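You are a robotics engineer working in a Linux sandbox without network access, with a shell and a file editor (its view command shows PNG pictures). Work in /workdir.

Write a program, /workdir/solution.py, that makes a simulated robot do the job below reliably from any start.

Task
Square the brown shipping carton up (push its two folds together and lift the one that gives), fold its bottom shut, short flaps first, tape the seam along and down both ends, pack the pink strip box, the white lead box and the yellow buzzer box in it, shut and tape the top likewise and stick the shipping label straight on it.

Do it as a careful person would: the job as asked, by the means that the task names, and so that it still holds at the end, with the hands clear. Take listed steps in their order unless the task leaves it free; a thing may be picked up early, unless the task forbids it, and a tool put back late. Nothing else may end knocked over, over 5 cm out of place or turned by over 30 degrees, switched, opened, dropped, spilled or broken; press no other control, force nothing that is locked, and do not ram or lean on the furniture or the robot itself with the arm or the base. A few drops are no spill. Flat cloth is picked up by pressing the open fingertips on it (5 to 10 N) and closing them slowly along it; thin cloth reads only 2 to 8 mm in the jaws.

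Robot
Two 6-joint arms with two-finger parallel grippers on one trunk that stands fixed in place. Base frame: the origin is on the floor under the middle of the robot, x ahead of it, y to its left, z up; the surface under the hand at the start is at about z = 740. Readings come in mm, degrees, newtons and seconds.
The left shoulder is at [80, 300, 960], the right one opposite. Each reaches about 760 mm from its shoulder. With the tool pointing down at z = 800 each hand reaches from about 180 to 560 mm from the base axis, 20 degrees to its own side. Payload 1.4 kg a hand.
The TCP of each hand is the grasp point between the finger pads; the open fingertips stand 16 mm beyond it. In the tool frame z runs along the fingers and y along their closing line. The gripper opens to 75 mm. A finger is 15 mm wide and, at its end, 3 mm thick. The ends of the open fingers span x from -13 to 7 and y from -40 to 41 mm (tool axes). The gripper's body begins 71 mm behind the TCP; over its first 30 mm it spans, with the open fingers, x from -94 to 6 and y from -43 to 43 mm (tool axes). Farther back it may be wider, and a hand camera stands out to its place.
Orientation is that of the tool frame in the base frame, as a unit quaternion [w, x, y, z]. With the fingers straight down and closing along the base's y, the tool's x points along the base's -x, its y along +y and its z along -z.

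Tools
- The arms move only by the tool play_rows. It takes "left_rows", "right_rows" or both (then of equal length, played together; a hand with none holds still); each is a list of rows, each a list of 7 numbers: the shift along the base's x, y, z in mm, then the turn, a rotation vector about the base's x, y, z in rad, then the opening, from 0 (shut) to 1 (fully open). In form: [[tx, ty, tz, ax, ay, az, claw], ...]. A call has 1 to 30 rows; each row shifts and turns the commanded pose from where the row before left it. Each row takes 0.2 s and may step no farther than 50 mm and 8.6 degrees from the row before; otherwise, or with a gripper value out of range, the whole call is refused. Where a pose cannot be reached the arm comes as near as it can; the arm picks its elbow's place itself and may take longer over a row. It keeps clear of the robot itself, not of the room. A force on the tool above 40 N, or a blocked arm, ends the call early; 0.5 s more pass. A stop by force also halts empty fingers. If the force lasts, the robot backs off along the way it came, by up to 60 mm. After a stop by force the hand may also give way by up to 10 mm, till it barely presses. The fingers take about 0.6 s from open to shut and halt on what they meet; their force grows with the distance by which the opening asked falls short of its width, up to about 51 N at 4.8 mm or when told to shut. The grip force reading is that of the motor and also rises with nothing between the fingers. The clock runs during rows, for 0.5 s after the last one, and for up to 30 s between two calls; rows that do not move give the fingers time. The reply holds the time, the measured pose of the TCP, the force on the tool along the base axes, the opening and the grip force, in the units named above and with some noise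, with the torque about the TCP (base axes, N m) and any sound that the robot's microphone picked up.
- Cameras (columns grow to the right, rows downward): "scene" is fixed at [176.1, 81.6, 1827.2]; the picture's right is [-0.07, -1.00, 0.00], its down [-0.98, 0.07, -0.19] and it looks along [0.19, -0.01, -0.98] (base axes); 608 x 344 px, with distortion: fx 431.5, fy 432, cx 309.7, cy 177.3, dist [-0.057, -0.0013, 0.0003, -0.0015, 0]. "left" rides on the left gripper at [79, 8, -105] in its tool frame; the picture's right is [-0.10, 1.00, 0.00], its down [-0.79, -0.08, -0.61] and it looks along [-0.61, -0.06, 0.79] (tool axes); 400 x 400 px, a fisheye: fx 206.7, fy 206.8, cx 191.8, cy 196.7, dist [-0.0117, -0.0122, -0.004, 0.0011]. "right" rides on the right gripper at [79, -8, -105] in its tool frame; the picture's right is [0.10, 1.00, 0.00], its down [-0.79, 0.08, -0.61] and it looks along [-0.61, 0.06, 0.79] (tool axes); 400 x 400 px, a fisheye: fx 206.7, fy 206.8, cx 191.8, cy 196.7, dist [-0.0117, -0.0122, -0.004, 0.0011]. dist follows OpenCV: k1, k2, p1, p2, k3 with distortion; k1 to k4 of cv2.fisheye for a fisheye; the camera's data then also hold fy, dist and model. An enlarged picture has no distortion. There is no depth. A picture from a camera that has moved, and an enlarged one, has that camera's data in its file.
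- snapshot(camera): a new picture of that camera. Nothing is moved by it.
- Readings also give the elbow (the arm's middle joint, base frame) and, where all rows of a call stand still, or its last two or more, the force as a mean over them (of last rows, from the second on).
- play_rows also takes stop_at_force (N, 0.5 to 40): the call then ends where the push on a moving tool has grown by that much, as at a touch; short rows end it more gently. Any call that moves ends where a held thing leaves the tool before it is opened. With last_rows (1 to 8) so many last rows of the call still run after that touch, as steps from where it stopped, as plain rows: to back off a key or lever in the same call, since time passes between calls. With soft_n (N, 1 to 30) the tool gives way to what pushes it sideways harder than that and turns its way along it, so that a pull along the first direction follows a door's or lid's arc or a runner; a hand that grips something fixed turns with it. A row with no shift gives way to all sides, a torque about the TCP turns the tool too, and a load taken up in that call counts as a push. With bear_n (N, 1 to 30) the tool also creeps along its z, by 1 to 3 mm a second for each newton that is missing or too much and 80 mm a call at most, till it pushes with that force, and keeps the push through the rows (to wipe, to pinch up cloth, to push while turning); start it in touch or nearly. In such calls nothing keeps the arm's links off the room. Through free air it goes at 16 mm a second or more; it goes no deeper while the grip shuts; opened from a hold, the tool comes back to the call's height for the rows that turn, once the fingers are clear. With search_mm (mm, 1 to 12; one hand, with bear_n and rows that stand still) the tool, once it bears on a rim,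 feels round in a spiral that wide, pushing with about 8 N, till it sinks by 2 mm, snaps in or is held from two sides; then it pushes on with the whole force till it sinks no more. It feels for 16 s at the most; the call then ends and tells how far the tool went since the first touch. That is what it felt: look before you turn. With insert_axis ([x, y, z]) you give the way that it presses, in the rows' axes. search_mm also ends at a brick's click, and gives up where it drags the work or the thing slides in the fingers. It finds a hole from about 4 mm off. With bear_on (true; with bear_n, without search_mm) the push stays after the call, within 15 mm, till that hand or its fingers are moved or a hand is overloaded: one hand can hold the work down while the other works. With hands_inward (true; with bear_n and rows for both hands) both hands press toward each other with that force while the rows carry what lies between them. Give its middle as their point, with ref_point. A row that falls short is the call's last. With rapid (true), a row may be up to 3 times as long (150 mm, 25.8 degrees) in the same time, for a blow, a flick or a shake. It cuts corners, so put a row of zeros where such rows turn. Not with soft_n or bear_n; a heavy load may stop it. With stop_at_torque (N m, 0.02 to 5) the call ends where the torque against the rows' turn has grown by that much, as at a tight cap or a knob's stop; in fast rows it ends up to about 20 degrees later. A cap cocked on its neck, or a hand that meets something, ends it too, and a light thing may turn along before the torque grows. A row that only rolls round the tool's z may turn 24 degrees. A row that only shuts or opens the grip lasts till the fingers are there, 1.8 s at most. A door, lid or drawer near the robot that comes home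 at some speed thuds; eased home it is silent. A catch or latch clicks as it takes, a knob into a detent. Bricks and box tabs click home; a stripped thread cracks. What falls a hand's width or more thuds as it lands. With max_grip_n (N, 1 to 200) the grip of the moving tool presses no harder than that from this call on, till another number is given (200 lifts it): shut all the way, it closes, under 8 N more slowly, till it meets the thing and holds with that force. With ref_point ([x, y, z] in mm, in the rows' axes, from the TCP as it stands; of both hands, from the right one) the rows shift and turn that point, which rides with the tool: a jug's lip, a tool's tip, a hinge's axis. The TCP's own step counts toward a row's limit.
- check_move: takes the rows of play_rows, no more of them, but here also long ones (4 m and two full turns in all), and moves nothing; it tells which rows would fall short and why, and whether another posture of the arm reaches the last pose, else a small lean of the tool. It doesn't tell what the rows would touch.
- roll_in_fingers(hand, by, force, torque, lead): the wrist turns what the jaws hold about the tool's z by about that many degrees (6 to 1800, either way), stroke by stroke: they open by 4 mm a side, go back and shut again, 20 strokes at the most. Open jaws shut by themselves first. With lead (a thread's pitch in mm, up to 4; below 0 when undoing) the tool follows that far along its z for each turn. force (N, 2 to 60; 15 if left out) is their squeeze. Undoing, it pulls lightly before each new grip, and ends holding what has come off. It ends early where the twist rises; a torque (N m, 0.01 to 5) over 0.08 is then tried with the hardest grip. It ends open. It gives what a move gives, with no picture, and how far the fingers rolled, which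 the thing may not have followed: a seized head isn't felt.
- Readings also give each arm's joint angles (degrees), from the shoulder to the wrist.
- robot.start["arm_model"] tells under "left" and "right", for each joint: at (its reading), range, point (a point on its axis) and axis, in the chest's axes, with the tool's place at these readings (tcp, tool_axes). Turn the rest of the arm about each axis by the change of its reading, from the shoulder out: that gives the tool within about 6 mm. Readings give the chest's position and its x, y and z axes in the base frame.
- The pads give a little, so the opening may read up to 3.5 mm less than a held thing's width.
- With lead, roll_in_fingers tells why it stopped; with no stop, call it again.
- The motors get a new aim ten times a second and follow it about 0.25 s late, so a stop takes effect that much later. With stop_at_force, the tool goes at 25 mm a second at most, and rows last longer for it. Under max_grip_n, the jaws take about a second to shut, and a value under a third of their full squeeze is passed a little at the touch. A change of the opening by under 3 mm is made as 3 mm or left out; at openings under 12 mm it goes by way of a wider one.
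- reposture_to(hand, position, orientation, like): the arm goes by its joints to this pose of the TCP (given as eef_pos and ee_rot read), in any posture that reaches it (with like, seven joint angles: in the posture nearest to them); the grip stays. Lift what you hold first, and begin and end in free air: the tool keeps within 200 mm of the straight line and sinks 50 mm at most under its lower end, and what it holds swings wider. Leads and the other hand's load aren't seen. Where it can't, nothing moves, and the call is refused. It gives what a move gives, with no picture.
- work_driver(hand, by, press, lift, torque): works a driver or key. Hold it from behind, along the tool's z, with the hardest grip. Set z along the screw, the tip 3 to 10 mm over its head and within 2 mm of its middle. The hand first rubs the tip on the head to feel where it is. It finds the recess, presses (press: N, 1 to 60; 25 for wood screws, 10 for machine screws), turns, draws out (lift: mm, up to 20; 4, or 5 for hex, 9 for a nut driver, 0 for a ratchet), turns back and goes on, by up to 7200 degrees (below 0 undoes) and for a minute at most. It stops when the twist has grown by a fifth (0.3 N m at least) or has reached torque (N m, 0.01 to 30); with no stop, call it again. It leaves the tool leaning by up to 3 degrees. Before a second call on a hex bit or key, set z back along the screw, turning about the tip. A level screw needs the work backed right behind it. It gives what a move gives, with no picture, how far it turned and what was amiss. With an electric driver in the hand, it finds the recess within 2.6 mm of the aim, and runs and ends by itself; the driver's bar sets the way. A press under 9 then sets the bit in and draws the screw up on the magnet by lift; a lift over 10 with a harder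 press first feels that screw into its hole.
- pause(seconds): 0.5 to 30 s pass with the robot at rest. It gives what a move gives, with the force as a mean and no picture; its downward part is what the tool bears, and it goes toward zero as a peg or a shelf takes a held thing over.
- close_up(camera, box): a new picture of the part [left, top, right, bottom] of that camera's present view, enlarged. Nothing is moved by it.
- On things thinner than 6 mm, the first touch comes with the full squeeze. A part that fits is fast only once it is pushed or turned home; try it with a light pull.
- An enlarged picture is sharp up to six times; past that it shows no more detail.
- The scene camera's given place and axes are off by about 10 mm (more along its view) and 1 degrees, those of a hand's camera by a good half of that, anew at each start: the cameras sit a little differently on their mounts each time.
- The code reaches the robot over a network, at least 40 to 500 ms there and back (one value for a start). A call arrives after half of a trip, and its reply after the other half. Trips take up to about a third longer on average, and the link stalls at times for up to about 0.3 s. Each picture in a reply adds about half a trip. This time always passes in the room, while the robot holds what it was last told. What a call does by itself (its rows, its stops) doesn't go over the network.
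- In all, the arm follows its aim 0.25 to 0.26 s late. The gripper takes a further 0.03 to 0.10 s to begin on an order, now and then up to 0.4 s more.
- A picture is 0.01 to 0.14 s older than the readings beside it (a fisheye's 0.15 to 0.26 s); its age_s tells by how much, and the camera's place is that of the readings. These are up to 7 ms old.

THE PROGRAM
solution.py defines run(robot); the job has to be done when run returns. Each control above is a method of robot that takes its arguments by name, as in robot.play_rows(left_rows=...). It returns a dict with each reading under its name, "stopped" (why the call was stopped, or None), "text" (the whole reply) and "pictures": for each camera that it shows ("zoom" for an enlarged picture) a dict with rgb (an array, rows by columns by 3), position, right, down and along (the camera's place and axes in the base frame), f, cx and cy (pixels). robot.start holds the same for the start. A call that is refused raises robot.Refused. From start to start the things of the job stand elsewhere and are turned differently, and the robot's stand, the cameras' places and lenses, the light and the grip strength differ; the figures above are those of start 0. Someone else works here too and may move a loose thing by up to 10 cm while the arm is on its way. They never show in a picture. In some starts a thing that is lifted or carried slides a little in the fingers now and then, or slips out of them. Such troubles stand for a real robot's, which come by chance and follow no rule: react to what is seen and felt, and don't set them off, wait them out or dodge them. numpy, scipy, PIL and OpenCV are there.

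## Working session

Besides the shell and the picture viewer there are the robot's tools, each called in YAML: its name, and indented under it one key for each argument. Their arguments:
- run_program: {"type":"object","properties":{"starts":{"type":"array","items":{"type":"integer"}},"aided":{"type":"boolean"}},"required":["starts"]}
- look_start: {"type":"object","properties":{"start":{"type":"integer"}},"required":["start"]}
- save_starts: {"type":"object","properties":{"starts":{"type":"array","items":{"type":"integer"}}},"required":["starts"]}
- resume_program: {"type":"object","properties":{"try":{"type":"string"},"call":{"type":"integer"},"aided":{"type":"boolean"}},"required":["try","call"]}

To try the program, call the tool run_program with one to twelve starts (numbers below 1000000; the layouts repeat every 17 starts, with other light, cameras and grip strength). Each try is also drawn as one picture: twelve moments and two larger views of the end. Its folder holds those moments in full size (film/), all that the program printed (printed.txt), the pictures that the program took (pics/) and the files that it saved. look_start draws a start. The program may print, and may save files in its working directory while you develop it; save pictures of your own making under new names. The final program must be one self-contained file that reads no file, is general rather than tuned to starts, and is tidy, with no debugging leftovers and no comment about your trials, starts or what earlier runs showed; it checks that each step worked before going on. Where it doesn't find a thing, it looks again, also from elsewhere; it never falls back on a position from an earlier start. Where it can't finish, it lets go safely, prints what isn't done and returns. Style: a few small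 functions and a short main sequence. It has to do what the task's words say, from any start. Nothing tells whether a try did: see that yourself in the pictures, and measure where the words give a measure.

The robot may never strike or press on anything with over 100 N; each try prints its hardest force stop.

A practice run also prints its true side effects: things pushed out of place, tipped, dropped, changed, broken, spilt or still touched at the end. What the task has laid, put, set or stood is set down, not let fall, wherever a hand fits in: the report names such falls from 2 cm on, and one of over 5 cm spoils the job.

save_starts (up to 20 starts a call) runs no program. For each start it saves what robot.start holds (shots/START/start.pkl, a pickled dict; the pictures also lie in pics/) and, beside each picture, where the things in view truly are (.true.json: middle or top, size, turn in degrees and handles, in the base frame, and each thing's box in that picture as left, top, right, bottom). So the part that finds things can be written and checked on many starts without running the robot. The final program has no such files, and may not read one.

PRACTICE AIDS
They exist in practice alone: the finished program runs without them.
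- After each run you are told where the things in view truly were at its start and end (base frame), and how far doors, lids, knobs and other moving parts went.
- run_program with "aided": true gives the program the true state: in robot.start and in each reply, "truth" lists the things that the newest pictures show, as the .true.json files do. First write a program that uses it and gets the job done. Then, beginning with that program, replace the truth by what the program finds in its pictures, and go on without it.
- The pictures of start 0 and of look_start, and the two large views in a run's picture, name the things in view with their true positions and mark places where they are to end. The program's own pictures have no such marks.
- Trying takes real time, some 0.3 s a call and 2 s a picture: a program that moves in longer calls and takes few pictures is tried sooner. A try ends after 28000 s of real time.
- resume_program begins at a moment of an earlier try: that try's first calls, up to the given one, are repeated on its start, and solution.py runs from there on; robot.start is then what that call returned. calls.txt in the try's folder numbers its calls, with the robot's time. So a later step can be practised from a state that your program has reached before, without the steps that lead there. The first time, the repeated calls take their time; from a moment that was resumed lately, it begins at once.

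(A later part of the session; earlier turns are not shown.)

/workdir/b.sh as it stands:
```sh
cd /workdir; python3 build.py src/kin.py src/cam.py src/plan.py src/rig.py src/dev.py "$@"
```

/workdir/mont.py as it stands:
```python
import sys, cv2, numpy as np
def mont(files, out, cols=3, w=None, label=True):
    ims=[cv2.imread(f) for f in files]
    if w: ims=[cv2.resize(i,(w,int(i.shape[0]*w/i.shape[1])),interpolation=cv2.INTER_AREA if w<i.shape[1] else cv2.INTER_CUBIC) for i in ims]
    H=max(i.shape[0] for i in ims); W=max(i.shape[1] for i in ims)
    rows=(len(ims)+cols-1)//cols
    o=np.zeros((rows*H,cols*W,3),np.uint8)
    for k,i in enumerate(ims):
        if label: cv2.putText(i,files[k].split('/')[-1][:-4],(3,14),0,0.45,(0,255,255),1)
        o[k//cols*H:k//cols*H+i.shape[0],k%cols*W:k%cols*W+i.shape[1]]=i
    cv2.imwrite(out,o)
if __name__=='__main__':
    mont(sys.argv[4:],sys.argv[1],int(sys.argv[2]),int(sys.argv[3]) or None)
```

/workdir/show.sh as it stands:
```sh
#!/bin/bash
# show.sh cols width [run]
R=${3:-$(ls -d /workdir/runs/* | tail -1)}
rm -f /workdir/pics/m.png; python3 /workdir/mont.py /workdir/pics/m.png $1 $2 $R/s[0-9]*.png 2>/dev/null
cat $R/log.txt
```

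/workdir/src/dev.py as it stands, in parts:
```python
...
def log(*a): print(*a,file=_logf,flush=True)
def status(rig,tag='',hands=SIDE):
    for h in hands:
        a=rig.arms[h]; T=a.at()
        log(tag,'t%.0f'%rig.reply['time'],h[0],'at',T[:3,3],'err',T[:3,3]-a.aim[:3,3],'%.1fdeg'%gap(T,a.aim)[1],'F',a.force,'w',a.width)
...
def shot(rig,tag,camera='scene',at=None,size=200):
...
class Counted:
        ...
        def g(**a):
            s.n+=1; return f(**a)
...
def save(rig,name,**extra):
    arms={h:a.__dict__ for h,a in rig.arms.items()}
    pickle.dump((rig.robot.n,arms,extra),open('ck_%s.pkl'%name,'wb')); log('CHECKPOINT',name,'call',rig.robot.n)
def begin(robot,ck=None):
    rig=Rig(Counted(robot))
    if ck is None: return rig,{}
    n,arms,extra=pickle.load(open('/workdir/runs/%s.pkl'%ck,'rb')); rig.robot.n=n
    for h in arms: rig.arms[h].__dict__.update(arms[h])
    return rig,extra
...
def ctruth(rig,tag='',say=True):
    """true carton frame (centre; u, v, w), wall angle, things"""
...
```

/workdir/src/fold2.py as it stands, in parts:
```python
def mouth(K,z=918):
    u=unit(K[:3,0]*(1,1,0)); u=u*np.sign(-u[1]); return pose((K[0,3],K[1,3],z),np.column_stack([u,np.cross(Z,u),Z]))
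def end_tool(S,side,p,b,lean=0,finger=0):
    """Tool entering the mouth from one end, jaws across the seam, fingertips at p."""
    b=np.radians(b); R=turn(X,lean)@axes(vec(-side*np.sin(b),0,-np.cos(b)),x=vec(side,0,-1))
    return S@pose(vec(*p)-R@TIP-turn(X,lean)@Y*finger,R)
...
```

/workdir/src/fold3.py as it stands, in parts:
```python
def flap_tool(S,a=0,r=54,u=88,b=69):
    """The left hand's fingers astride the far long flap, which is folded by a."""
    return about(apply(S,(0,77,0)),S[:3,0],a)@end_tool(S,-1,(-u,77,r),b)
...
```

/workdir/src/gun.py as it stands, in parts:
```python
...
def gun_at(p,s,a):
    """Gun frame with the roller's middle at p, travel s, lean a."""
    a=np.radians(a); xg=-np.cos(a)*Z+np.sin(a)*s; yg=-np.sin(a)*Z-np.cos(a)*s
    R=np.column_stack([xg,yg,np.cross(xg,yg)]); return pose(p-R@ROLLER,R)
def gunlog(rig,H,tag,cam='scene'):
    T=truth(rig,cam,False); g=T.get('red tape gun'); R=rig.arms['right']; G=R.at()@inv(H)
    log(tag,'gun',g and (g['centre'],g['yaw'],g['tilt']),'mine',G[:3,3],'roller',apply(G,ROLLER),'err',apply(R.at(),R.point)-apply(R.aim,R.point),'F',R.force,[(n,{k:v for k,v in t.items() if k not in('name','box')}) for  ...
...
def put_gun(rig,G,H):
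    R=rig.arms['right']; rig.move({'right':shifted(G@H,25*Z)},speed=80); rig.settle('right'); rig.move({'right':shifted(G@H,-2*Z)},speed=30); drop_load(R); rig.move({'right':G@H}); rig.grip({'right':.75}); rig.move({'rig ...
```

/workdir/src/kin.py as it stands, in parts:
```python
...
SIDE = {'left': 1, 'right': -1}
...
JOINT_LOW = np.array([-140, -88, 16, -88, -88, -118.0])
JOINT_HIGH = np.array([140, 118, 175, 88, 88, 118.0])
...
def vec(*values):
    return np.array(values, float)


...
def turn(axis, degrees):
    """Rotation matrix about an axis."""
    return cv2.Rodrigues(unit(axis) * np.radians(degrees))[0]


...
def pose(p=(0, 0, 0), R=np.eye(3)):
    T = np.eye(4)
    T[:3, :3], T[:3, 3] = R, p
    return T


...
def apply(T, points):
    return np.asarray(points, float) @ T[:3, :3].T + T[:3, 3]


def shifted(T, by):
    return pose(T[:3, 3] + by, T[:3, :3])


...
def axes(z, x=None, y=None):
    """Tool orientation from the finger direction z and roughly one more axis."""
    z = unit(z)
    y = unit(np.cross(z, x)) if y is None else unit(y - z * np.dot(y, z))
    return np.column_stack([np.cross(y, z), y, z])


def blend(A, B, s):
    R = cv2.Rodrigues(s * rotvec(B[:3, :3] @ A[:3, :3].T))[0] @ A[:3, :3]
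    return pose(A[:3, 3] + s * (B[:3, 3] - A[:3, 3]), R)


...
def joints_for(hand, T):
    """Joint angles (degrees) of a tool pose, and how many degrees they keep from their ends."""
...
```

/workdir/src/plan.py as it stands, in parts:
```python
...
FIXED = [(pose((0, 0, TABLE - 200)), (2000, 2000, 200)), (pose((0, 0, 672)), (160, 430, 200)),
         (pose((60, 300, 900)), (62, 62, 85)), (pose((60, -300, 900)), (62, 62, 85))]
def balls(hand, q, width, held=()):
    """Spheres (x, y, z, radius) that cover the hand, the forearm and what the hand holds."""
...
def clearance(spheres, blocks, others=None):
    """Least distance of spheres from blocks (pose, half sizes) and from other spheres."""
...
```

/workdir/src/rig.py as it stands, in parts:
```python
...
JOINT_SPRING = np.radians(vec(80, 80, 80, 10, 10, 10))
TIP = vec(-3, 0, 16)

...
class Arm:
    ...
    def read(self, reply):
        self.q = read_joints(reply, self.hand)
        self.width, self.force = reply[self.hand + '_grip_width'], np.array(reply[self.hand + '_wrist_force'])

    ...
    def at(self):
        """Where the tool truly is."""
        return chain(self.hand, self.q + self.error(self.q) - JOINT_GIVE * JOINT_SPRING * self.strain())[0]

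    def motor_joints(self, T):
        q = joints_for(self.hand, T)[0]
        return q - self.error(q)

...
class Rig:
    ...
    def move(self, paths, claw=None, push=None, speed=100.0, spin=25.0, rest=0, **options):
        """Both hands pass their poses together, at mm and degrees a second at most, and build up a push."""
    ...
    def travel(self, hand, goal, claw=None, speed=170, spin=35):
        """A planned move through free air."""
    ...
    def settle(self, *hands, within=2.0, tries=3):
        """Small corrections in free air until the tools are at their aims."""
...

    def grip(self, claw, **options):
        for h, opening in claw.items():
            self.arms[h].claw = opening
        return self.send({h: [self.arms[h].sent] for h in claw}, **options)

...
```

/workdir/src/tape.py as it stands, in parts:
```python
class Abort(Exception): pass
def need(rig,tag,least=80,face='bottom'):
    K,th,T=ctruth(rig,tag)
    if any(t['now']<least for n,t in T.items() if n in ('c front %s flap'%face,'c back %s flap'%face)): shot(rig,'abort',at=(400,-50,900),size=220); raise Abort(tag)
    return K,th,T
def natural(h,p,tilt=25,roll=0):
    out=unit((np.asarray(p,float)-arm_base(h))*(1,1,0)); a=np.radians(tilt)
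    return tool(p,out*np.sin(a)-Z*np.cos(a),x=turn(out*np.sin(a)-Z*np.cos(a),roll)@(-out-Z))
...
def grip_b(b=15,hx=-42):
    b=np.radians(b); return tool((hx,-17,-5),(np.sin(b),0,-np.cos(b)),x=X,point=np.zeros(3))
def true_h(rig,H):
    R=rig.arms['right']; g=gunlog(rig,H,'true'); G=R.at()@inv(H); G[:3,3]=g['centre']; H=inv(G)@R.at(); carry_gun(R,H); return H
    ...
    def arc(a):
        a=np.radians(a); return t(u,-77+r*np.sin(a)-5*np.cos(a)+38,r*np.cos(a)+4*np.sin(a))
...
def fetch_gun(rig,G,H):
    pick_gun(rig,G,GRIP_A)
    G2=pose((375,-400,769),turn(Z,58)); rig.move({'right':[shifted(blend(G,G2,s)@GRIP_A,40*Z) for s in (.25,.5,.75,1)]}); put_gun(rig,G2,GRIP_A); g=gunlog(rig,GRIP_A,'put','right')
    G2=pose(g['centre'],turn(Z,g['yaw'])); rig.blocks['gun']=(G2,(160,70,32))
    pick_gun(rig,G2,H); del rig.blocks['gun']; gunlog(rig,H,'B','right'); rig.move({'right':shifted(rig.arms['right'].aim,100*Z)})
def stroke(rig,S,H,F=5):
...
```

```bash
cd /workdir; ./show.sh 2 500
```

```text
    th=87 bB=67 fB=-1 lB=87 lT=-1 rB=89 | c [387.  -47.8 872.3] yaw -85.3 uz 0.03 v [ 0.04 -0.03 -1.  ] 
UNREACHABLE right [ 323.8 -219.4  991.8] (array([ -10.9,   11.4,  105.2,   94.6,   61.6, -124.5]), np.float64(-6.59173567238156))
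UNREACHABLE right [ 322.9 -208.5  987.8] (array([  -8.7,   10. ,  107.2,   90.3,   62.7, -120.4]), np.float64(-2.404995288214508))
pinch t179 r at [ 315.6 -157.2  974.6] err [-3.1  0.4 -1.1] 1.2deg F [ 3.  -1.4 -1.2] w 2.8
   roll 12 th=88 bB=69 fB=11 lB=88 lT=-1 rB=89 | c [395.2 -41.3 868.5] yaw -82.6 uz 0.02 v [ 0.   -0.02 -1.  ] 
      r dq [ 0.1 -1.2  1.5 -1.4  0.6 -0.7] tau [ 0.84 -0.09  1.16  0.68 -0.06 -0.09]
   roll 23 th=88 bB=69 fB=21 lB=88 lT=-1 rB=89 | c [395.5 -40.9 868.3] yaw -82.4 uz 0.02 v [-0.   -0.02 -1.  ] 
      r dq [ 0.1 -1.1  1.1 -0.9  0.5 -1.4] tau [ 1.35 -0.2   1.17  0.64 -0.18 -0.14]
UNREACHABLE right [ 351.  -155.   965.9] (array([  2.6,  33.2,  86. ,  98.5,  64.8, -94.1]), np.float64(-10.534094126940644))
   roll 34 th=88 bB=69 bT=4 fB=25 fT=-8 lB=88 lT=-1 rB=89 | c [414.8 -27.8 866.2] yaw -78.1 uz 0.00 v [ 0. -0. -1.] 
      r dq [ 0.9 -3.5  1.1 -0.9  0.9  2.8] tau [ 4.43 -3.55  1.27  2.37  0.05 -0.48]
UNREACHABLE right [ 352.1 -217.1  981.7] (array([  -7.7,   30.7,   85.3,  107.9,   58.9, -112.4]), np.float64(-19.948292036053644))
   free th=88 bB=68 bT=1 fB=9 fT=1 lB=87 lT=-1 rB=89 | c [398.7 -39.5 868.6] yaw -81.8 uz -0.00 v [ 0.03  0.   -1.  ] 
CHECKPOINT creased call 143
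UNREACHABLE right [ 357.3 -220.1  975.9] (array([  -6.6,   29. ,   85. ,  103.4,   55.5, -110.8]), np.float64(-15.366227047394915))
   front th=88 bB=69 bT=2 fB=21 fT=-2 lB=88 lT=-1 rB=89 | c [406.  -35.  866.4] yaw -79.2 uz 0.00 v [-0. -0. -1.] 
front t200 l at [414.6  70.9 935.8] err [11.5 10.3 -2.6] 4.9deg F [ 3.  -0.6  1.3] w 2.4
front t200 r at [372.5 -63.4 965. ] err [-29.3  -2.7   5.5] 7.1deg F [-8.  -0.8  9.8] w 75.0
   cover th=88 bB=70 bT=3 fB=34 fT=-1 lB=88 lT=-1 rB=89 | c [409.5 -33.5 866.4] yaw -78.3 uz 0.00 v [ 0. -0. -1.] 
cover t201 l at [416.1  72.3 934.9] err [13.1 11.7 -3.5] 5.6deg F [3.2 0.1 0.4] w 2.6
cover t201 r at [378.3 -61.2 965. ] err [-23.5  -0.4  21.4] 5.0deg F [-1.  -2.  17.2] w 60.8
   out th=88 bB=40 bT=1 fB=17 fT=-2 lB=86 lT=-1 rB=88 | c [428.  -27.  866.4] yaw -67.9 uz 0.00 v [ 0. -0. -1.] 
   shut th=89 bB=36 bT=7 fB=24 fT=-6 lB=84 lT=-1 rB=86 | c [450.  -25.1 866.1] yaw -73.3 uz 0.00 v [ 0. -0. -1.] 
shut t207 l at [388.8 125.1 940.3] err [-2.  -2.   0.1] 0.5deg F [ 1.3 -1.9 -2.9] w 15.6
shut t207 r at [398.7 -61.  935.8] err [-37.4 -14.2   3.2] 10.0deg F [-8.2 -1.5  9.3] w 49.8
UNREACHABLE right [ 476.3 -112.7  999.6] (array([ 17.1,  50.9,  27.1, 101.7,  34. , -89.5]), np.float64(-13.694616925165548))
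   left holds th=89 bB=39 bT=3 fB=15 fT=-1 lB=84 lT=-1 rB=87 | c [547.9 -29.5 875.4] yaw -53.8 uz 0.00 v [-0.11 -0.08 -0.99] 
shut t218 l at [405.4  84.3 898.6] err [-17.  17. -34.] 7.8deg F [-0.4  1.   2. ] w 74.6
shut t218 r at [ 542.7  -93.2 1018. ] err [66.4 19.4 18.5] 18.0deg F [-8.2 -1.9 -2.4] w 49.6
CHECKPOINT shut call 168
   shut th=89 bB=39 bT=2 fB=15 fT=-1 lB=84 lT=-1 rB=87 | c [548.6 -28.5 876.2] yaw -53.9 uz -0.00 v [-0.12 -0.09 -0.99] 
```

```bash
cd /workdir; python3 - <<'E'
s=open('src/rig.py').read()
s=s.replace('''    def grip(self, claw, **options):''','''    def firm(self, paths, claw=None, limit=1.0, **options):
        """Like move, but after each pose the command is led by what the tools lag, up to about 12 N."""
        for goals in zip(*paths.values()):
            if not self.move(dict(zip(paths, goals)), claw, **options):
                return False
            for h in paths:
                arm = self.arms[h]
                miss = arm.motor_joints(arm.aim) - arm.q
                arm.trim = np.clip(arm.trim + 0.8 * (miss - np.clip(miss, -0.3, 0.3)), -limit * MOST_TRIM, limit * MOST_TRIM)
        return True

    def relax(self, *hands):
        for h in hands:
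            self.arms[h].trim = np.zeros(6)

    def grip(self, claw, **options):''')
s=s.replace("TIP = vec(-3, 0, 16)","MOST_TRIM = vec(3.5, 3.5, 3.5, 14, 14, 8)\nTIP = vec(-3, 0, 16)")
open('src/rig.py','w').write(s)
E
cat > src/e32.py <<'E'
def run(robot):
    rig,ex=begin(robot,'066_start0/ck_rolled'); S=ex['S']; L,R=rig.arms['left'],rig.arms['right']
    K,th,T=ctruth(rig); S=mouth(K); U=-25; t=lambda *p:end_tool(S,1,p,34)
    rig.travel('right',shifted(arc(S,-14,U,62),40*Z),1); rig.move({'right':arc(S,-14,U,62)}); rig.settle('right')
    for a in (-3,4,11,18,26,35,45,55,64):
        rig.firm({'right':[arc(S,a,U,62-a/8)],'left':[L.aim]},speed=40); K,th,T=ctruth(rig,'a%d'%a); log('      R',R.trim,R.at()[:3,3]-R.aim[:3,3],R.force,'L',L.trim,L.at()[:3,3]-L.aim[:3,3])
    shot(rig,'near',at=(380,-30,900),size=200); save(rig,'near',S=S)
E
./b.sh src/fold2.py src/fold3.py src/gun.py src/tape.py src/e32.py
```

```text
(no output)
```

resume_program:
  try: "066_start0"
  call: 127
  aided: true

```text
start 0: the program ran to its end; ended at 186 s after 24 calls; force stops 0; side effects: ship carton back bottom is still touched; ship carton front bottom is still touched; picture: runs/083_start0/film.png
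truly, at the start (base frame, mm): pink strip box middle [420.0, 270.0, 758.0], turned 171.0 degrees; brown shipping carton inside top [348.0, 84.0, 818.0], turned -87.0 degrees; white lead box middle [317.0, 406.0, 759.0], turned -175.0 degrees; yellow buzzer box middle [477.0, 471.0, 757.0], turned 65.0 degrees; shipping label middle [613.0, -229.0, 815.0], turned -101.0 degrees; brown shipping carton back bottom flap middle [311.0, -68.0, 751.0], turned to 0.0 degrees (shut 90.0, open 0.0); brown shipping carton front bottom flap middle [303.0, 81.0, 742.0], turned to 0.0 degrees (shut 90.0, open 0.0); brown shipping carton left bottom flap middle [306.0, 117.0, 748.0], turned to 0.0 degrees (shut 90.0, open 0.0); brown shipping carton back wall middle [400.0, -64.0, 751.0], turned to 178.0 degrees (shut 90.0, open 0.0); brown shipping carton left wall middle [390.0, 121.0, 748.0], turned to 2.0 degrees (shut 90.0, open 0.0); brown shipping carton back top flap middle [489.0, -59.0, 751.0], turned to 0.0 degrees (shut 90.0, open 0.0); brown shipping carton front top flap middle [481.0, 91.0, 742.0], turned to 0.0 degrees (shut 90.0, open 0.0); brown shipping carton left top flap middle [475.0, 126.0, 748.0], turned to 0.0 degrees (shut 90.0, open 0.0)
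truly, at the end (base frame, mm): brown shipping carton middle [320.0, -45.0, 866.0], turned -82.0 degrees; pink strip box middle [420.0, 270.0, 758.0], turned 171.0 degrees; brown shipping carton inside top [396.0, -35.0, 911.0], turned -82.0 degrees; white lead box middle [317.0, 406.0, 759.0], turned -175.0 degrees; yellow buzzer box middle [477.0, 471.0, 757.0], turned 65.0 degrees; shipping label middle [613.0, -229.0, 815.0], turned -101.0 degrees; brown shipping carton back bottom flap middle [437.0, -36.0, 931.0], turned to 69.1 degrees (shut 90.0, open 0.0); brown shipping carton left bottom flap middle [385.0, 35.0, 914.0], turned to 89.0 degrees (shut 90.0, open 0.0); brown shipping carton front bottom flap middle [354.0, -40.0, 933.0], turned to 64.7 degrees (shut 90.0, open 0.0); brown shipping carton left wall middle [381.0, 73.0, 866.0], turned to 87.4 degrees (shut 90.0, open 0.0); brown shipping carton right bottom flap middle [408.0, -111.0, 914.0], turned to 89.1 degrees (shut 90.0, open 0.0); brown shipping carton back wall middle [473.0, -31.0, 866.0], turned to 92.6 degrees (shut 90.0, open 0.0); brown shipping carton right wall middle [412.0, -149.0, 866.0], turned to 87.4 degrees (shut 90.0, open 0.0); brown shipping carton left top flap middle [381.0, 74.0, 782.0], turned to -1.3 degrees (shut 90.0, open 0.0); brown shipping carton back top flap middle [473.0, -31.0, 778.0], turned to 0.1 degrees (shut 90.0, open 0.0); brown shipping carton front top flap middle [320.0, -45.0, 778.0], turned to -0.2 degrees (shut 90.0, open 0.0)
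truly, parts that move: brown shipping carton back bottom flap turns from 90 (shut) to 0 (open) degrees: 0 at the start, 0 to 69.2 on the way, 69.1 at the end; brown shipping carton front bottom flap turns from 90 (shut) to 0 (open) degrees: 0 at the start, -1.3 to 64.7 on the way, 64.7 at the end; brown shipping carton left bottom flap turns from 90 (shut) to 0 (open) degrees: 0 at the start, 0 to 89 on the way, 89 at the end; brown shipping carton back wall turns from 90 (shut) to 0 (open) degrees: 178 at the start, 92.5 to 178 on the way, 92.6 at the end; brown shipping carton left wall turns from 90 (shut) to 0 (open) degrees: 2 at the start, 2 to 87.5 on the way, 87.4 at the end; brown shipping carton back top flap turns from 90 (shut) to 0 (open) degrees: 0 at the start, -0.4 to 0.2 on the way, 0.1 at the end; brown shipping carton front top flap turns from 90 (shut) to 0 (open) degrees: 0 at the start, -0.3 to 0.6 on the way, -0.2 at the end; brown shipping carton left top flap turns from 90 (shut) to 0 (open) degrees: 0 at the start, -1.3 to 0 on the way, -1.3 at the end
```

```bash
cd /workdir; ./show.sh 1 700
```

```text
    th=87 bB=67 fB=-1 lB=87 lT=-1 rB=89 | c [387.  -47.8 872.3] yaw -85.3 uz 0.03 v [ 0.04 -0.03 -1.  ] 
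   a-3 th=87 bB=67 fB=1 lB=87 lT=-1 rB=89 | c [388.7 -46.7 871.4] yaw -84.8 uz 0.03 v [ 0.03 -0.02 -1.  ] 
      R [ 0.   0.1 -0.2 -0.   0.   0. ] [-4.3 -1.5 -0.9] [-4.9 -1.  -2.1] L [ 0.  -0.1  0.   0.8 -0.7  0.2] [ 3.1 -0.2  2.8]
   a4 th=87 bB=68 fB=2 lB=87 lT=-1 rB=89 | c [390.  -46.1 870.8] yaw -84.4 uz 0.02 v [ 0.03 -0.02 -1.  ] 
      R [ 0.   0.1 -0.3 -0.6 -0.2 -0. ] [-7.9 -1.7 -2. ] [-6.2 -2.2 -1.2] L [ 0.  -0.4  0.   2.  -1.7  0.4] [4.6 0.9 2. ]
   a11 th=87 bB=68 fB=4 lB=87 lT=-1 rB=89 | c [391.  -44.4 869.4] yaw -83.9 uz 0.02 v [ 0.01 -0.02 -1.  ] 
      R [ 0.   0.1 -0.3 -2.1 -1.  -0. ] [-11.7  -1.4  -2.5] [-5.3 -1.6 -2.9] L [ 0.  -0.8  0.   2.8 -2.8  0.4] [5.1 1.6 0.6]
   a18 th=87 bB=69 fB=6 lB=87 lT=-1 rB=89 | c [392.4 -42.4 868. ] yaw -83.5 uz 0.01 v [ 0.   -0.01 -1.  ] 
      R [-0.2  0.1 -0.3 -3.7 -1.6 -0.3] [-14.2  -1.1  -1.1] [-7.6 -1.7 -2.1] L [ 0.  -1.2  0.   3.2 -4.1  0.4] [ 6.4  3.6 -0.9]
   a26 th=88 bB=69 fB=10 lB=88 lT=-1 rB=89 | c [392.5 -42.1 867.7] yaw -83.5 uz 0.01 v [ 0.   -0.01 -1.  ] 
      R [-0.3  0.3 -0.3 -5.7 -2.3 -0.9] [-17.9  -2.3   1.9] [-9.3 -4.1 -0.1] L [ 0.  -1.6  0.   3.5 -5.4  0.4] [ 6.4  3.6 -1. ]
   a35 th=88 bB=69 fB=14 lB=88 lT=-1 rB=89 | c [394.8 -38.7 867.1] yaw -82.9 uz 0.01 v [ 0.   -0.01 -1.  ] 
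      R [-0.5  0.7 -0.3 -7.7 -3.4 -1.7] [-19.5  -1.    4.2] [-10.6  -4.6   1.9] L [-0.2 -1.6  0.   3.5 -6.6  0.3] [ 8.3  7.4 -1.8]
   a45 th=88 bB=69 fB=34 lB=88 lT=-1 rB=89 | c [396.3 -38.  866.4] yaw -82.2 uz 0.00 v [ 0. -0. -1.] 
      R [-0.5  1.1 -0.4 -8.1 -4.3 -1.7] [-11.3  -0.    4.4] [-9.3 -4.2  3.9] L [-0.3 -1.6  0.   3.5 -7.7  0.2] [ 8.4  7.5 -1.1]
   a55 th=87 bB=69 fB=54 lB=89 lT=-1 rB=89 | c [396.3 -38.  866.4] yaw -82.2 uz 0.00 v [ 0. -0. -1.] 
      R [-0.5  1.1 -0.4 -8.1 -4.7 -1.7] [-4.2  1.8 -0.2] [-9.9 -4.7  2.2] L [-0.5 -1.6  0.   3.5 -8.8  0.1] [ 8.4  7.5 -1.1]
   a64 th=87 bB=69 fB=65 lB=89 lT=-1 rB=89 | c [396.3 -38.  866.4] yaw -82.2 uz 0.00 v [ 0. -0. -1.] 
      R [-0.5  1.1 -0.4 -7.6 -4.8 -1.7] [-0.8  4.   2.4] [-5.7 -0.7  5.6] L [-0.7 -1.6  0.   3.5 -9.7 -0. ] [ 8.5  7.6 -1.1]
CHECKPOINT near call 151
```

```bash
cd /workdir; cat > t9.py <<'E'
from lib import *
from plan import *
import itertools
TIP=vec(-3,0,16)
def SF(c,psi,z): return pose((*c,z),turn(Z,psi-180))
def tool(p,z,x=None,y=None,point=TIP):
    R=axes(z,x=x,y=y); return pose(np.asarray(p,float)-R@point,R)
def aimed(p,az,tilt,roll=0):
    d=turn(Z,az)@vec(np.sin(np.radians(tilt)),0,-np.cos(np.radians(tilt))); return tool(p,d,x=turn(d,roll)@-Z)
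def score(h,T,S):
    q,m=joints_for(h,T)
    if m<5: return m-20,m,0,0,0
    b=balls(h,q,0); blocks=[(S@pose((0,0,-90)),(112,79,92)),(S@pose((0,0,20)),(110,45,30))]
    near=clearance(b[2:6],blocks); far=clearance(b[6:],blocks); fx=clearance(b,FIXED)
    return min(m,near*2+6,far-2,fx-8),m,near,far,fx
if __name__=='__main__':
  for h,s in (('right',1),('left',-1)):
    out=[]
    for k in (0,.5,1):
      for az,tilt,roll in itertools.product(range(0,181,15) if s>0 else range(-150,1,15),(20,30,40,50,60),range(-120,121,30)):
        r=[]
        for z in (918,843):
          for psi,c in ((90,(385,-45)),(116,(385,-55)),(142,(390,-70))):
            S=SF(c,psi,z); r.append(score(h,aimed(apply(S,(s*118,0,-35)),az+k*(psi-90),tilt,roll),S))
            if r[-1][0]<-5: break
          if r[-1][0]<-5: break
        r=np.array(r); out.append((r[:,0].min(),k,az,tilt,roll,*r[:,1:].min(0)))
    print(h); print(np.array(sorted(out)[::-1][:8]))
E
python3 t9.py
```

```text
right
[[ 27.02   0.    90.    60.   120.    28.03  10.51  35.72  50.12]
 [ 24.84   0.    90.    50.   120.    30.18   9.42  32.44  63.17]
 [ 24.47   0.    90.    60.    90.    28.     9.23  33.06  61.77]
 [ 23.91   0.5   60.    60.   120.    28.08   8.96  30.48  50.12]
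 [ 22.4    0.5   60.    60.    90.    28.2    8.2   29.9   61.77]
 [ 21.93   0.5   60.    50.   120.    32.75   7.97  27.51  63.17]
 [ 21.33   0.    90.    40.   120.    27.91   7.67  28.91  64.25]
 [ 19.97   0.    90.    50.    90.    28.65   6.98  25.52  62.97]]
left
[[  18.59    0.    -75.     60.     30.     18.59    7.86   24.69   48.46]
 [  18.37    0.5   -90.     60.      0.     18.51   10.37   20.37   35.49]
 [  17.19    0.5   -90.     50.   -120.     17.19    7.6    22.63   33.47]
 [  17.12    0.5   -75.     60.      0.     17.12   12.94   24.54   25.41]
 [  17.09    1.   -105.     60.      0.     17.09   12.94   24.54   33.67]
 [  16.59    0.    -60.     60.      0.     17.5     9.27   18.59   35.49]
 [  16.3     0.5   -90.     60.     30.     16.3    10.49   28.17   41.36]
 [  15.08    0.    -75.     60.     60.     15.08    9.77   24.84   32.03]]
```

```bash
cd /workdir; cat > t10.py <<'E'
from t9 import *
def ft(S,s,ph,beta,a):
    R=turn(X,ph+a)@turn(Y,beta*s)@axes((-s,0,0),x=Z); return S@pose(vec(s*114,0,0)-R@TIP,R)
for c,psi in (((385,-45),90),((385,0),90),((420,0),90),((350,0),90),((385,0),100),((385,0),80)):
  print(c,psi)
  for h,s in (('right',1),('left',-1)):
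    out=[]
    for ph in range(-180,180,15):
      for beta in (-20,-10,0,10,20):
        r=[]
        for a in range(0,181,20):
            z=862+48*np.sin(np.radians(a))**.5 if a<100 else 790+120*np.sin(np.radians(a)).clip(0)**.5
            T=ft(SF(c,psi,z),s,ph,beta,a); q,m=joints_for(h,T); r.append((m,clearance(balls(h,q,55),FIXED),*q))
        r=np.array(r); jump=np.abs(np.diff(r[:,2:],axis=0)).max()
        out.append((min(r[:,0].min(),r[:,1].min())-max(0,jump-50),ph,beta,r[:,0].min(),r[:,1].min(),jump))
    print(' ',h,np.array(sorted(out)[::-1][:3]).round(0).tolist())
E
python3 t10.py
```

```text
(385, -45) 90
  right [[-29.0, -105.0, -10.0, -28.0, -26.0, 51.0], [-30.0, -90.0, 0.0, -30.0, -21.0, 20.0], [-30.0, -105.0, 0.0, -28.0, -30.0, 20.0]]
  left [[-24.0, 45.0, 0.0, -24.0, -24.0, 21.0], [-26.0, 60.0, 0.0, -26.0, -11.0, 22.0], [-27.0, -75.0, -10.0, -27.0, -22.0, 30.0]]
(385, 0) 90
  right [[-21.0, -90.0, -10.0, -20.0, -21.0, 33.0], [-25.0, 45.0, 0.0, -25.0, -24.0, 21.0], [-27.0, -90.0, -20.0, -27.0, -21.0, 36.0]]
  left [[-21.0, -90.0, -10.0, -20.0, -21.0, 33.0], [-25.0, 45.0, 0.0, -25.0, -24.0, 21.0], [-27.0, -90.0, -20.0, -27.0, -21.0, 36.0]]
(420, 0) 90
  right [[-19.0, 60.0, 0.0, -19.0, -11.0, 20.0], [-21.0, 75.0, 0.0, -21.0, -18.0, 21.0], [-22.0, 90.0, 0.0, -22.0, -21.0, 21.0]]
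  left [[-19.0, 60.0, 0.0, -19.0, -11.0, 20.0], [-21.0, 75.0, 0.0, -21.0, -18.0, 21.0], [-22.0, 90.0, 0.0, -22.0, -21.0, 21.0]]
(350, 0) 90
  right [[-26.0, -105.0, -10.0, -26.0, -26.0, 36.0], [-27.0, -90.0, -10.0, -27.0, -21.0, 34.0], [-32.0, -105.0, -20.0, -32.0, -21.0, 42.0]]
  left [[-26.0, -105.0, -10.0, -26.0, -26.0, 36.0], [-27.0, -90.0, -10.0, -27.0, -21.0, 34.0], [-32.0, -105.0, -20.0, -32.0, -21.0, 42.0]]
(385, 0) 100
  right [[-39.0, -105.0, -10.0, -39.0, -26.0, 33.0], [-43.0, -120.0, 0.0, -43.0, -42.0, 20.0], [-44.0, -105.0, 0.0, -44.0, -30.0, 20.0]]
  left [[-38.0, 45.0, 0.0, -38.0, -24.0, 25.0], [-39.0, 30.0, 0.0, -35.0, -39.0, 24.0], [-39.0, -105.0, -20.0, -39.0, -21.0, 32.0]]
(385, 0) 80
  right [[-38.0, 45.0, 0.0, -38.0, -24.0, 25.0], [-39.0, 30.0, 0.0, -35.0, -39.0, 24.0], [-39.0, -105.0, -20.0, -39.0, -21.0, 32.0]]
  left [[-39.0, -105.0, -10.0, -39.0, -26.0, 33.0], [-43.0, -120.0, 0.0, -43.0, -42.0, 20.0], [-44.0, -105.0, 0.0, -44.0, -30.0, 20.0]]
```

```bash
cd /workdir; cat > t10.py <<'E'
from t9 import *
def ft(S,s,ph,beta,cam,a,p):
    b=np.radians(beta); R=turn(X,ph)@axes((-s*np.cos(b),np.sin(b),0),x=Y*cam); return S@pose(R=turn(X,-a))@pose(vec(s*114,*p)-R@TIP,R)
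for c,psi in (((385,-20),90),((350,0),90),((420,0),90)):
  print(c,psi)
  for h,s in (('right',1),('left',-1)):
    out=[]
    for ph in (-20,-10,0,10,20):
      for beta in (20,30,40,50):
       for cam in (1,-1):
        r=[]
        for z0,z1,zm,p in ((867.5,819,905,(0,10)),(819,792.5,860,(-15,22))):
          for a in range(0,91,15):
            z=np.interp(a,(0,15,45,75,90),(z0,zm,zm,zm-15,z1))
            T=ft(SF(c,psi,z),s,ph,beta,cam,a,p); q,m=joints_for(h,T); r.append((m,clearance(balls(h,q,56),FIXED),*q))
        r=np.array(r)
        out.append((min(r[:,0].min(),r[:,1].min()),ph,beta,cam,r[:,0].min(),r[:,1].min()))
    print(' ',h,np.array(sorted(out)[::-1][:4]).round(0).tolist())
E
python3 t10.py
```

```text
(385, -20) 90
  right [[0.0, -20.0, 30.0, -1.0, 0.0, 18.0], [-0.0, -20.0, 20.0, -1.0, 9.0, -0.0], [-7.0, -20.0, 40.0, -1.0, -7.0, 24.0], [-8.0, -10.0, 20.0, -1.0, -8.0, 6.0]]
  left [[-1.0, -20.0, 20.0, -1.0, -1.0, -0.0], [-6.0, -20.0, 30.0, -1.0, -6.0, 18.0], [-11.0, -20.0, 40.0, -1.0, -11.0, 23.0], [-13.0, -10.0, 20.0, -1.0, -13.0, 6.0]]
(350, 0) 90
  right [[-6.0, -20.0, 20.0, -1.0, -6.0, -0.0], [-14.0, -20.0, 30.0, -1.0, -14.0, 14.0], [-21.0, -10.0, 20.0, -1.0, -21.0, 6.0], [-22.0, -20.0, 40.0, -1.0, -22.0, -8.0]]
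  left [[-6.0, -20.0, 20.0, -1.0, -6.0, -0.0], [-14.0, -20.0, 30.0, -1.0, -14.0, 14.0], [-21.0, -10.0, 20.0, -1.0, -21.0, 6.0], [-22.0, -20.0, 40.0, -1.0, -22.0, -8.0]]
(420, 0) 90
  right [[5.0, -20.0, 30.0, -1.0, 5.0, 18.0], [-0.0, -20.0, 20.0, -1.0, 10.0, -0.0], [-0.0, -20.0, 40.0, -1.0, -0.0, 36.0], [-3.0, -10.0, 20.0, -1.0, -3.0, 6.0]]
  left [[5.0, -20.0, 30.0, -1.0, 5.0, 18.0], [-0.0, -20.0, 20.0, -1.0, 10.0, -0.0], [-0.0, -20.0, 40.0, -1.0, -0.0, 36.0], [-3.0, -10.0, 20.0, -1.0, -3.0, 6.0]]
```

```bash
cd /workdir; cat > t11.py <<'E'
from t10 import *
E
sed -i 's/^for c,psi in/for c,psi in [] and/' t10.py; cat >> t11.py <<'E'
print('rows: beta; cols: tilt direction phi from +40 (up) .. -140 (0=outward, -90=down)')
for c,z in (((385,0),870),((385,0),810),((450,0),870),((450,0),810)):
 for cam in (1,-1):
  print(c,z,'cam',cam)
  for beta in (15,25,35,45):
    r=[]
    for ph in range(20,-141,-20):
        T=ft(SF(c,90,z),1,ph,beta,cam,0,(0,0)); q,m=joints_for('right',T); k=np.argmin(np.minimum(q-JOINT_LOW,JOINT_HIGH-q)); r.append('%4d(j%d)%4d'%(m,k+1,clearance(balls('right',q,56),FIXED)))
    print('  b',beta,' |'.join(r))
E
python3 t11.py
```

```text
rows: beta; cols: tilt direction phi from +40 (up) .. -140 (0=outward, -90=down)
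(385, 0) 870 cam 1
  b 15  -52(j4)  32 | -32(j4)  24 |  -1(j4)  46 |  16(j5)  80 |  15(j5)  70 |  14(j5)  62 |  12(j5)  59 |  11(j5)  62 |   3(j4)  71
  b 25  -60(j4)   7 | -40(j4)  -2 |  -4(j4)  33 |  16(j3)  65 |  27(j5)  91 |  25(j5)  86 |  22(j5)  83 |  20(j5)  83 |  -3(j4)  86
  b 35  -65(j4) -13 | -46(j4) -23 |  -6(j4)  24 |  14(j3)  55 |  29(j3) 105 |  36(j5) 111 |  32(j5) 108 |  17(j4) 105 | -10(j4) 101
  b 45  -69(j4) -27 | -50(j4) -38 |  -4(j4)  10 |  14(j3)  46 |  30(j3) 108 |  47(j5) 121 |  39(j4) 121 |  12(j4) 111 | -17(j4) 102
(385, 0) 870 cam -1
  b 15  -35(j4)  55 | -12(j4)  57 |  12(j5)  53 |  12(j5)  48 |  12(j5)  50 |  12(j5)  59 |  13(j5)  59 |  13(j5)  50 |  12(j4)  48
  b 25  -43(j4)  50 | -19(j4)  58 |   9(j4)  59 |  23(j5)  60 |  23(j5)  66 |  23(j5)  77 |  22(j5)  77 |  22(j5)  66 |   6(j4)  60
  b 35  -51(j4)  42 | -27(j4)  40 |   4(j4)  59 |  24(j3)  72 |  24(j6)  82 |  23(j6)  96 |  24(j6)  96 |  23(j4)  82 |   0(j4)  72
  b 45  -59(j4)  21 | -35(j4)  11 |   1(j4)  42 |  19(j3)  76 |  21(j6)  99 |  20(j6) 115 |  21(j6) 115 |  17(j4)  99 |  -5(j4)  84
(385, 0) 810 cam 1
  b 15  -56(j4) -21 | -40(j4)  -2 | -16(j4)  11 |  15(j4)  23 |  15(j5)  10 |  14(j5)   2 |  12(j5)   0 |  11(j5)   2 |  10(j5)  11
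  b 25  -62(j4) -27 | -48(j4)  -2 | -22(j4)   7 |  14(j4)  38 |  26(j3)  31 |  25(j5)  26 |  22(j5)  23 |  20(j5)  23 |   4(j4)  26
  b 35  -67(j4) -35 | -54(j4) -23 | -26(j4) -12 |  13(j3)  41 |  25(j3)  50 |  36(j5)  51 |  32(j5)  48 |  27(j4)  45 |  -1(j4)  41
  b 45  -69(j4) -43 | -57(j4) -38 | -27(j4) -23 |  12(j3)  41 |  25(j3)  51 |  44(j3)  61 |  42(j5)  61 |  22(j4)  51 |  -9(j4)  42
(385, 0) 810 cam -1
  b 15  -41(j4)  -4 | -20(j4)  -2 |   4(j4)  -6 |  12(j5) -11 |  12(j5)  -9 |  12(j5)   0 |  13(j5)   0 |  13(j5)  -9 |  13(j5) -11
  b 25  -49(j4)  -9 | -28(j4)  -2 |  -2(j4)   0 |  23(j5)   0 |  23(j5)   6 |  23(j5)  17 |  22(j5)  17 |  22(j5)   6 |  14(j4)   0
  b 35  -56(j4) -17 | -36(j4)  -1 |  -9(j4)   6 |  24(j4)  12 |  24(j6)  22 |  23(j6)  36 |  24(j6)  36 |  24(j6)  22 |   8(j4)  12
  b 45  -62(j4) -27 | -44(j4)  -2 | -15(j4)  13 |  20(j3)  24 |  21(j6)  39 |  20(j6)  55 |  21(j6)  55 |  22(j6)  39 |   1(j4)  24
(450, 0) 870 cam 1
  b 15  -36(j4)  38 | -15(j4)  58 |  12(j4)  71 |  15(j5)  83 |  14(j5)  70 |  13(j5)  62 |  12(j5)  59 |  11(j5)  62 | -13(j4)  71
  b 25  -43(j4)  30 | -21(j4)  58 |  10(j4)  76 |  28(j5)  98 |  26(j5)  91 |  24(j5)  86 |  22(j5)  83 |   9(j4)  83 | -26(j4)  86
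  b 35  -48(j4)  23 | -26(j4)  39 |   8(j4)  71 |  29(j3) 101 |  39(j5) 110 |  35(j5) 111 |  32(j5) 108 |   2(j4) 105 | -48(j4) 100
  b 45  -52(j4)  16 | -29(j4)  22 |   9(j4)  63 |  28(j3)  96 |  44(j6) 111 |  45(j6) 121 |  29(j4) 121 |  -4(j4) 111 | -66(j4)  97
(450, 0) 870 cam -1
  b 15  -21(j4)  55 |   0(j4)  57 |  12(j5)  53 |  12(j5)  48 |  12(j5)  50 |  12(j5)  59 |  13(j5)  59 |  13(j5)  50 |   0(j4)  48
  b 25  -28(j4)  50 |  -5(j4)  58 |  21(j4)  59 |  23(j5)  60 |  23(j5)  66 |  23(j5)  77 |  22(j5)  77 |  16(j4)  66 |  -7(j4)  60
  b 35  -35(j4)  41 | -11(j4)  58 |  17(j4)  66 |  25(j6)  72 |  24(j6)  82 |  24(j6)  96 |  24(j6)  96 |  11(j4)  82 | -15(j4)  72
  b 45  -42(j4)  32 | -18(j4)  58 |  14(j4)  73 |  23(j6)  84 |  22(j6)  99 |  22(j6) 115 |  22(j6) 115 |   5(j4)  99 | -25(j4)  84
(450, 0) 810 cam 1
  b 15  -41(j4) -21 | -23(j4)  -1 |   0(j4)  11 |  15(j5)  23 |  14(j5)  10 |  13(j5)   2 |  12(j5)   0 |  11(j5)   2 |  -7(j4)  11
  b 25  -47(j4) -29 | -30(j4)  -1 |  -3(j4)  16 |  28(j5)  38 |  26(j5)  31 |  24(j5)  26 |  22(j5)  23 |  18(j4)  23 | -19(j4)  26
  b 35  -51(j4) -36 | -35(j4)  -2 |  -6(j4)  20 |  28(j3)  41 |  39(j5)  50 |  35(j5)  51 |  32(j5)  48 |  12(j4)  45 | -40(j4)  41
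  b 45  -54(j4) -43 | -38(j4)  -2 |  -7(j4)  24 |  26(j3)  42 |  41(j3)  51 |  45(j6)  61 |  40(j4)  61 |   5(j4)  51 | -56(j4)  41
(450, 0) 810 cam -1
  b 15  -26(j4)  -4 |  -5(j4)  -2 |  12(j5)  -6 |  12(j5) -11 |  12(j5)  -9 |  12(j5)   0 |  13(j5)   0 |  13(j5)  -9 |   5(j4) -11
  b 25  -33(j4)  -9 | -12(j4)  -2 |  12(j4)   0 |  23(j5)   0 |  23(j5)   6 |  23(j5)  17 |  22(j5)  17 |  22(j5)   6 |  -1(j4)   0
  b 35  -40(j4) -18 | -19(j4)  -2 |   6(j4)   6 |  25(j6)  12 |  24(j6)  22 |  24(j6)  36 |  24(j6)  36 |  19(j4)  22 |  -8(j4)  12
  b 45  -46(j4) -27 | -26(j4)  -2 |   1(j4)  13 |  23(j6)  24 |  22(j6)  39 |  22(j6)  55 |  22(j6)  55 |  13(j4)  39 | -18(j4)  24
```

```bash
cd /workdir; cat > src/carry.py <<'E'
def psi_of(S): return np.degrees(np.arctan2(-S[1,0],-S[0,0]))
def clamp_tool(h,S,out=0,z=-35):
    s=-SIDE[h]; p=apply(S,(s*(116+out),0,z)); return aimed(p,90,55,105) if h=='right' else aimed(p,-75,58,30)
def slide(rig,S,goal,F=5):
    for h in SIDE: rig.travel(h,clamp_tool(h,S,35,-10),0)
    rig.move({h:clamp_tool(h,S,14) for h in SIDE}); rig.settle(*SIDE)
    rig.move({h:clamp_tool(h,S) for h in SIDE},push={h:SIDE[h]*F*S[:3,0] for h in SIDE},speed=30); ctruth(rig,'clamped')
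    Fs=[blend(S,goal,k) for k in np.linspace(0,1,7)[1:]]
    rig.move({h:[clamp_tool(h,G) for G in Fs] for h in SIDE},push={h:[SIDE[h]*F*G[:3,0] for G in Fs] for h in SIDE},speed=60); ctruth(rig,'slid'); status(rig,'slid')
    rig.move({h:[clamp_tool(h,goal,15),clamp_tool(h,goal,40,0)] for h in SIDE},push={h:0*Z for h in SIDE},speed=60)
    K,th,T=ctruth(rig,'free'); log('plan',goal[:3,3],psi_of(goal)-180); return mouth(K,S[2,3])
def flip_tool(h,K,ph,out=0,p=(0,0),beta=30):
    s=-SIDE[h]; b=np.radians(beta); R=turn(X,ph)@axes((-s*np.cos(b),np.sin(b),0),x=Y); return K@pose(vec(s*(116+out),*p)-R@TIP,R)
def tip_over(rig,A,p,zm,z1,to,F=9):
    """A: upright frame at the walls' middle."""
    w=60/75
    for h in SIDE: rig.travel(h,flip_tool(h,A,-35,35,p),w)
    rig.move({h:flip_tool(h,A,-35,14,p) for h in SIDE}); rig.settle(*SIDE)
    rig.move({h:flip_tool(h,A,-35,0,p) for h in SIDE},push={h:SIDE[h]*F*A[:3,0] for h in SIDE},speed=30); ctruth(rig,'clamped'); status(rig,'clamped')
    z0=A[2,3]; B=SF(to,90,0); Ks=[]
    for a,z in ((0,z0+15),(15,zm),(30,zm),(45,zm),(60,zm),(75,zm-12),(90,z1+18),(90,z1-2)):
        G=blend(A,B,a/90); G[2,3]=z; Ks.append(G@pose(R=turn(X,-a)))
    for part in (Ks[:4],Ks[4:7],Ks[7:]):
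        rig.move({h:[flip_tool(h,G,-35,0,p) for G in part] for h in SIDE},push={h:[SIDE[h]*F*G[:3,0] for G in part] for h in SIDE},speed=60); ctruth(rig,'tipping'); log('plan',part[-1][:3,3])
    rig.move({h:[flip_tool(h,Ks[-1],-35,15,p),shifted(flip_tool(h,Ks[-1],-35,40,p),20*Z)] for h in SIDE},push={h:0*Z for h in SIDE},speed=60)
    return ctruth(rig,'free')
E
cat > src/e33.py <<'E'
def run(robot):
    rig,ex=begin(robot,'083_start0/ck_near'); L,R=rig.arms['left'],rig.arms['right']
    K,th,T=ctruth(rig); S=mouth(K); t=lambda *p:end_tool(S,1,p,34)
    rig.relax('left','right'); rig.move({'right':t(-10,0,14),'left':L.aim},push={'right':-4*Z},speed=30); ctruth(rig,'cover')
    rig.grip({'left':16/75}); rig.move({'left':[flap_tool(S,70,58,112),flap_tool(S,70,62,150)]},speed=40); K,th,T=ctruth(rig,'out'); S=mouth(K)
    rig.move({'right':t(-10,0,3)},push={'right':-9*Z},speed=30); ctruth(rig,'shut')
    rig.move({'right':[t(0,0,40),t(40,0,75)]},push={'right':0*Z}); K,th,T=ctruth(rig,'sprung'); S=mouth(K)
    S=slide(rig,S,SF((395,-70),142,918)); shot(rig,'turned',at=(400,-50,900),size=220); save(rig,'turned',S=S)
    rig.travel('left',natural('left',(330,330,900)))
    H=grip_b(); fetch_gun(rig,pose((542,-391,769),turn(Z,-10)),H); K,th,T=ctruth(rig); S=mouth(K)
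    rig.travel('right',gun_at(apply(S,(155,0,-45)),-S[:3,0],25)@H); rig.settle('right'); H=true_h(rig,H)
    l=lambda *p:end_tool(S,-1,p,34)
    rig.travel('left',l(-80,0,65),1); rig.settle('left'); rig.move({'left':l(-80,0,3)},push={'left':-9*Z},speed=30); K,th,T=need(rig,'covered'); S=mouth(K); save(rig,'ready',S=S,H=H)
    stroke(rig,S,H)
    rig.travel('left',natural('left',(330,380,900)))
    rig.move({'right':shifted(R.aim,130*Z)})
    G2=pose((375,-400,769),turn(Z,58)); rig.travel('right',shifted(G2@H,70*Z)); put_gun(rig,G2,H); g=gunlog(rig,H,'put','right'); G2=pose(g['centre'],turn(Z,g['yaw'])); rig.blocks['gun']=(G2,(160,70,32))
    K,th,T=ctruth(rig); S=mouth(K); rig.travel('left',end_tool(S,-1,(-140,0,25),25),1); shot(rig,'left','left'); shot(rig,'end',at=(380,0,900),size=220); save(rig,'taped',S=S,G=G2)
E
./b.sh src/fold2.py src/fold3.py src/gun.py src/tape.py src/carry.py src/e33.py
```

```text
(no output)
```

resume_program:
  try: "083_start0"
  call: 151
  aided: true

```text
start 0: the program ran to its end; ended at 341 s after 106 calls; force stops 0; side effects: none; picture: runs/084_start0/film.png
truly, at the start (base frame, mm): pink strip box middle [420.0, 270.0, 758.0], turned 171.0 degrees; brown shipping carton inside top [348.0, 84.0, 818.0], turned -87.0 degrees; white lead box middle [317.0, 406.0, 759.0], turned -175.0 degrees; yellow buzzer box middle [477.0, 471.0, 757.0], turned 65.0 degrees; shipping label middle [613.0, -229.0, 815.0], turned -101.0 degrees; brown shipping carton back bottom flap middle [311.0, -68.0, 751.0], turned to 0.0 degrees (shut 90.0, open 0.0); brown shipping carton front bottom flap middle [303.0, 81.0, 742.0], turned to 0.0 degrees (shut 90.0, open 0.0); brown shipping carton left bottom flap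 middle [306.0, 117.0, 748.0], turned to 0.0 degrees (shut 90.0, open 0.0); brown shipping carton back wall middle [400.0, -64.0, 751.0], turned to 178.0 degrees (shut 90.0, open 0.0); brown shipping carton left wall middle [390.0, 121.0, 748.0], turned to 2.0 degrees (shut 90.0, open 0.0); brown shipping carton back top flap middle [489.0, -59.0, 751.0], turned to 0.0 degrees (shut 90.0, open 0.0); brown shipping carton front top flap middle [481.0, 91.0, 742.0], turned to 0.0 degrees (shut 90.0, open 0.0); brown shipping carton left top flap middle [475.0, 126.0, 748.0], turned to 0.0 degrees (shut 90.0, open 0.0)
truly, at the end (base frame, mm): brown shipping carton middle [275.0, 75.0, 866.0], turned -15.0 degrees; pink strip box middle [420.0, 270.0, 758.0], turned 171.0 degrees; brown shipping carton inside top [295.0, 149.0, 911.0], turned -15.0 degrees; white lead box middle [317.0, 406.0, 759.0], turned -175.0 degrees; yellow buzzer box middle [477.0, 471.0, 757.0], turned 65.0 degrees; shipping label middle [613.0, -229.0, 815.0], turned -101.0 degrees; brown shipping carton left bottom flap middle [221.0, 170.0, 913.0], turned to 89.7 degrees (shut 90.0, open 0.0); brown shipping carton left wall middle [184.0, 179.0, 866.0], turned to 92.3 degrees (shut 90.0, open 0.0); red tape gun middle [404.0, -397.0, 769.0], turned 60.0 degrees; brown shipping carton back bottom flap middle [299.0, 188.0, 917.0], turned to 89.7 degrees (shut 90.0, open 0.0); brown shipping carton front bottom flap middle [285.0, 111.0, 920.0], turned to 85.5 degrees (shut 90.0, open 0.0); brown shipping carton back wall middle [309.0, 225.0, 866.0], turned to 87.7 degrees (shut 90.0, open 0.0); brown shipping carton right bottom flap middle [362.0, 129.0, 913.0], turned to 89.7 degrees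 (shut 90.0, open 0.0); brown shipping carton front top flap middle [275.0, 74.0, 778.0], turned to -0.7 degrees (shut 90.0, open 0.0); brown shipping carton right wall middle [400.0, 121.0, 866.0], turned to 92.3 degrees (shut 90.0, open 0.0); label feeder middle [638.0, -234.0, 777.0], turned -101.0 degrees
truly, parts that move: brown shipping carton back bottom flap turns from 90 (shut) to 0 (open) degrees: 0 at the start, 0 to 90.3 on the way, 89.7 at the end; brown shipping carton front bottom flap turns from 90 (shut) to 0 (open) degrees: 0 at the start, -1.3 to 86.2 on the way, 85.5 at the end; brown shipping carton left bottom flap turns from 90 (shut) to 0 (open) degrees: 0 at the start, 0 to 90 on the way, 89.7 at the end; brown shipping carton back wall turns from 90 (shut) to 0 (open) degrees: 178 at the start, 87.6 to 178 on the way, 87.7 at the end; brown shipping carton left wall turns from 90 (shut) to 0 (open) degrees: 2 at the start, 2 to 92.4 on the way, 92.3 at the end; brown shipping carton back top flap turns from 90 (shut) to 0 (open) degrees: 0 at the start, -0.7 to 5.9 on the way, 1.9 at the end; brown shipping carton front top flap turns from 90 (shut) to 0 (open) degrees: 0 at the start, -0.7 to 1.2 on the way, -0.7 at the end; brown shipping carton left top flap turns from 90 (shut) to 0 (open) degrees: 0 at the start, -1.3 to 0 on the way, -0.3 at the end
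```

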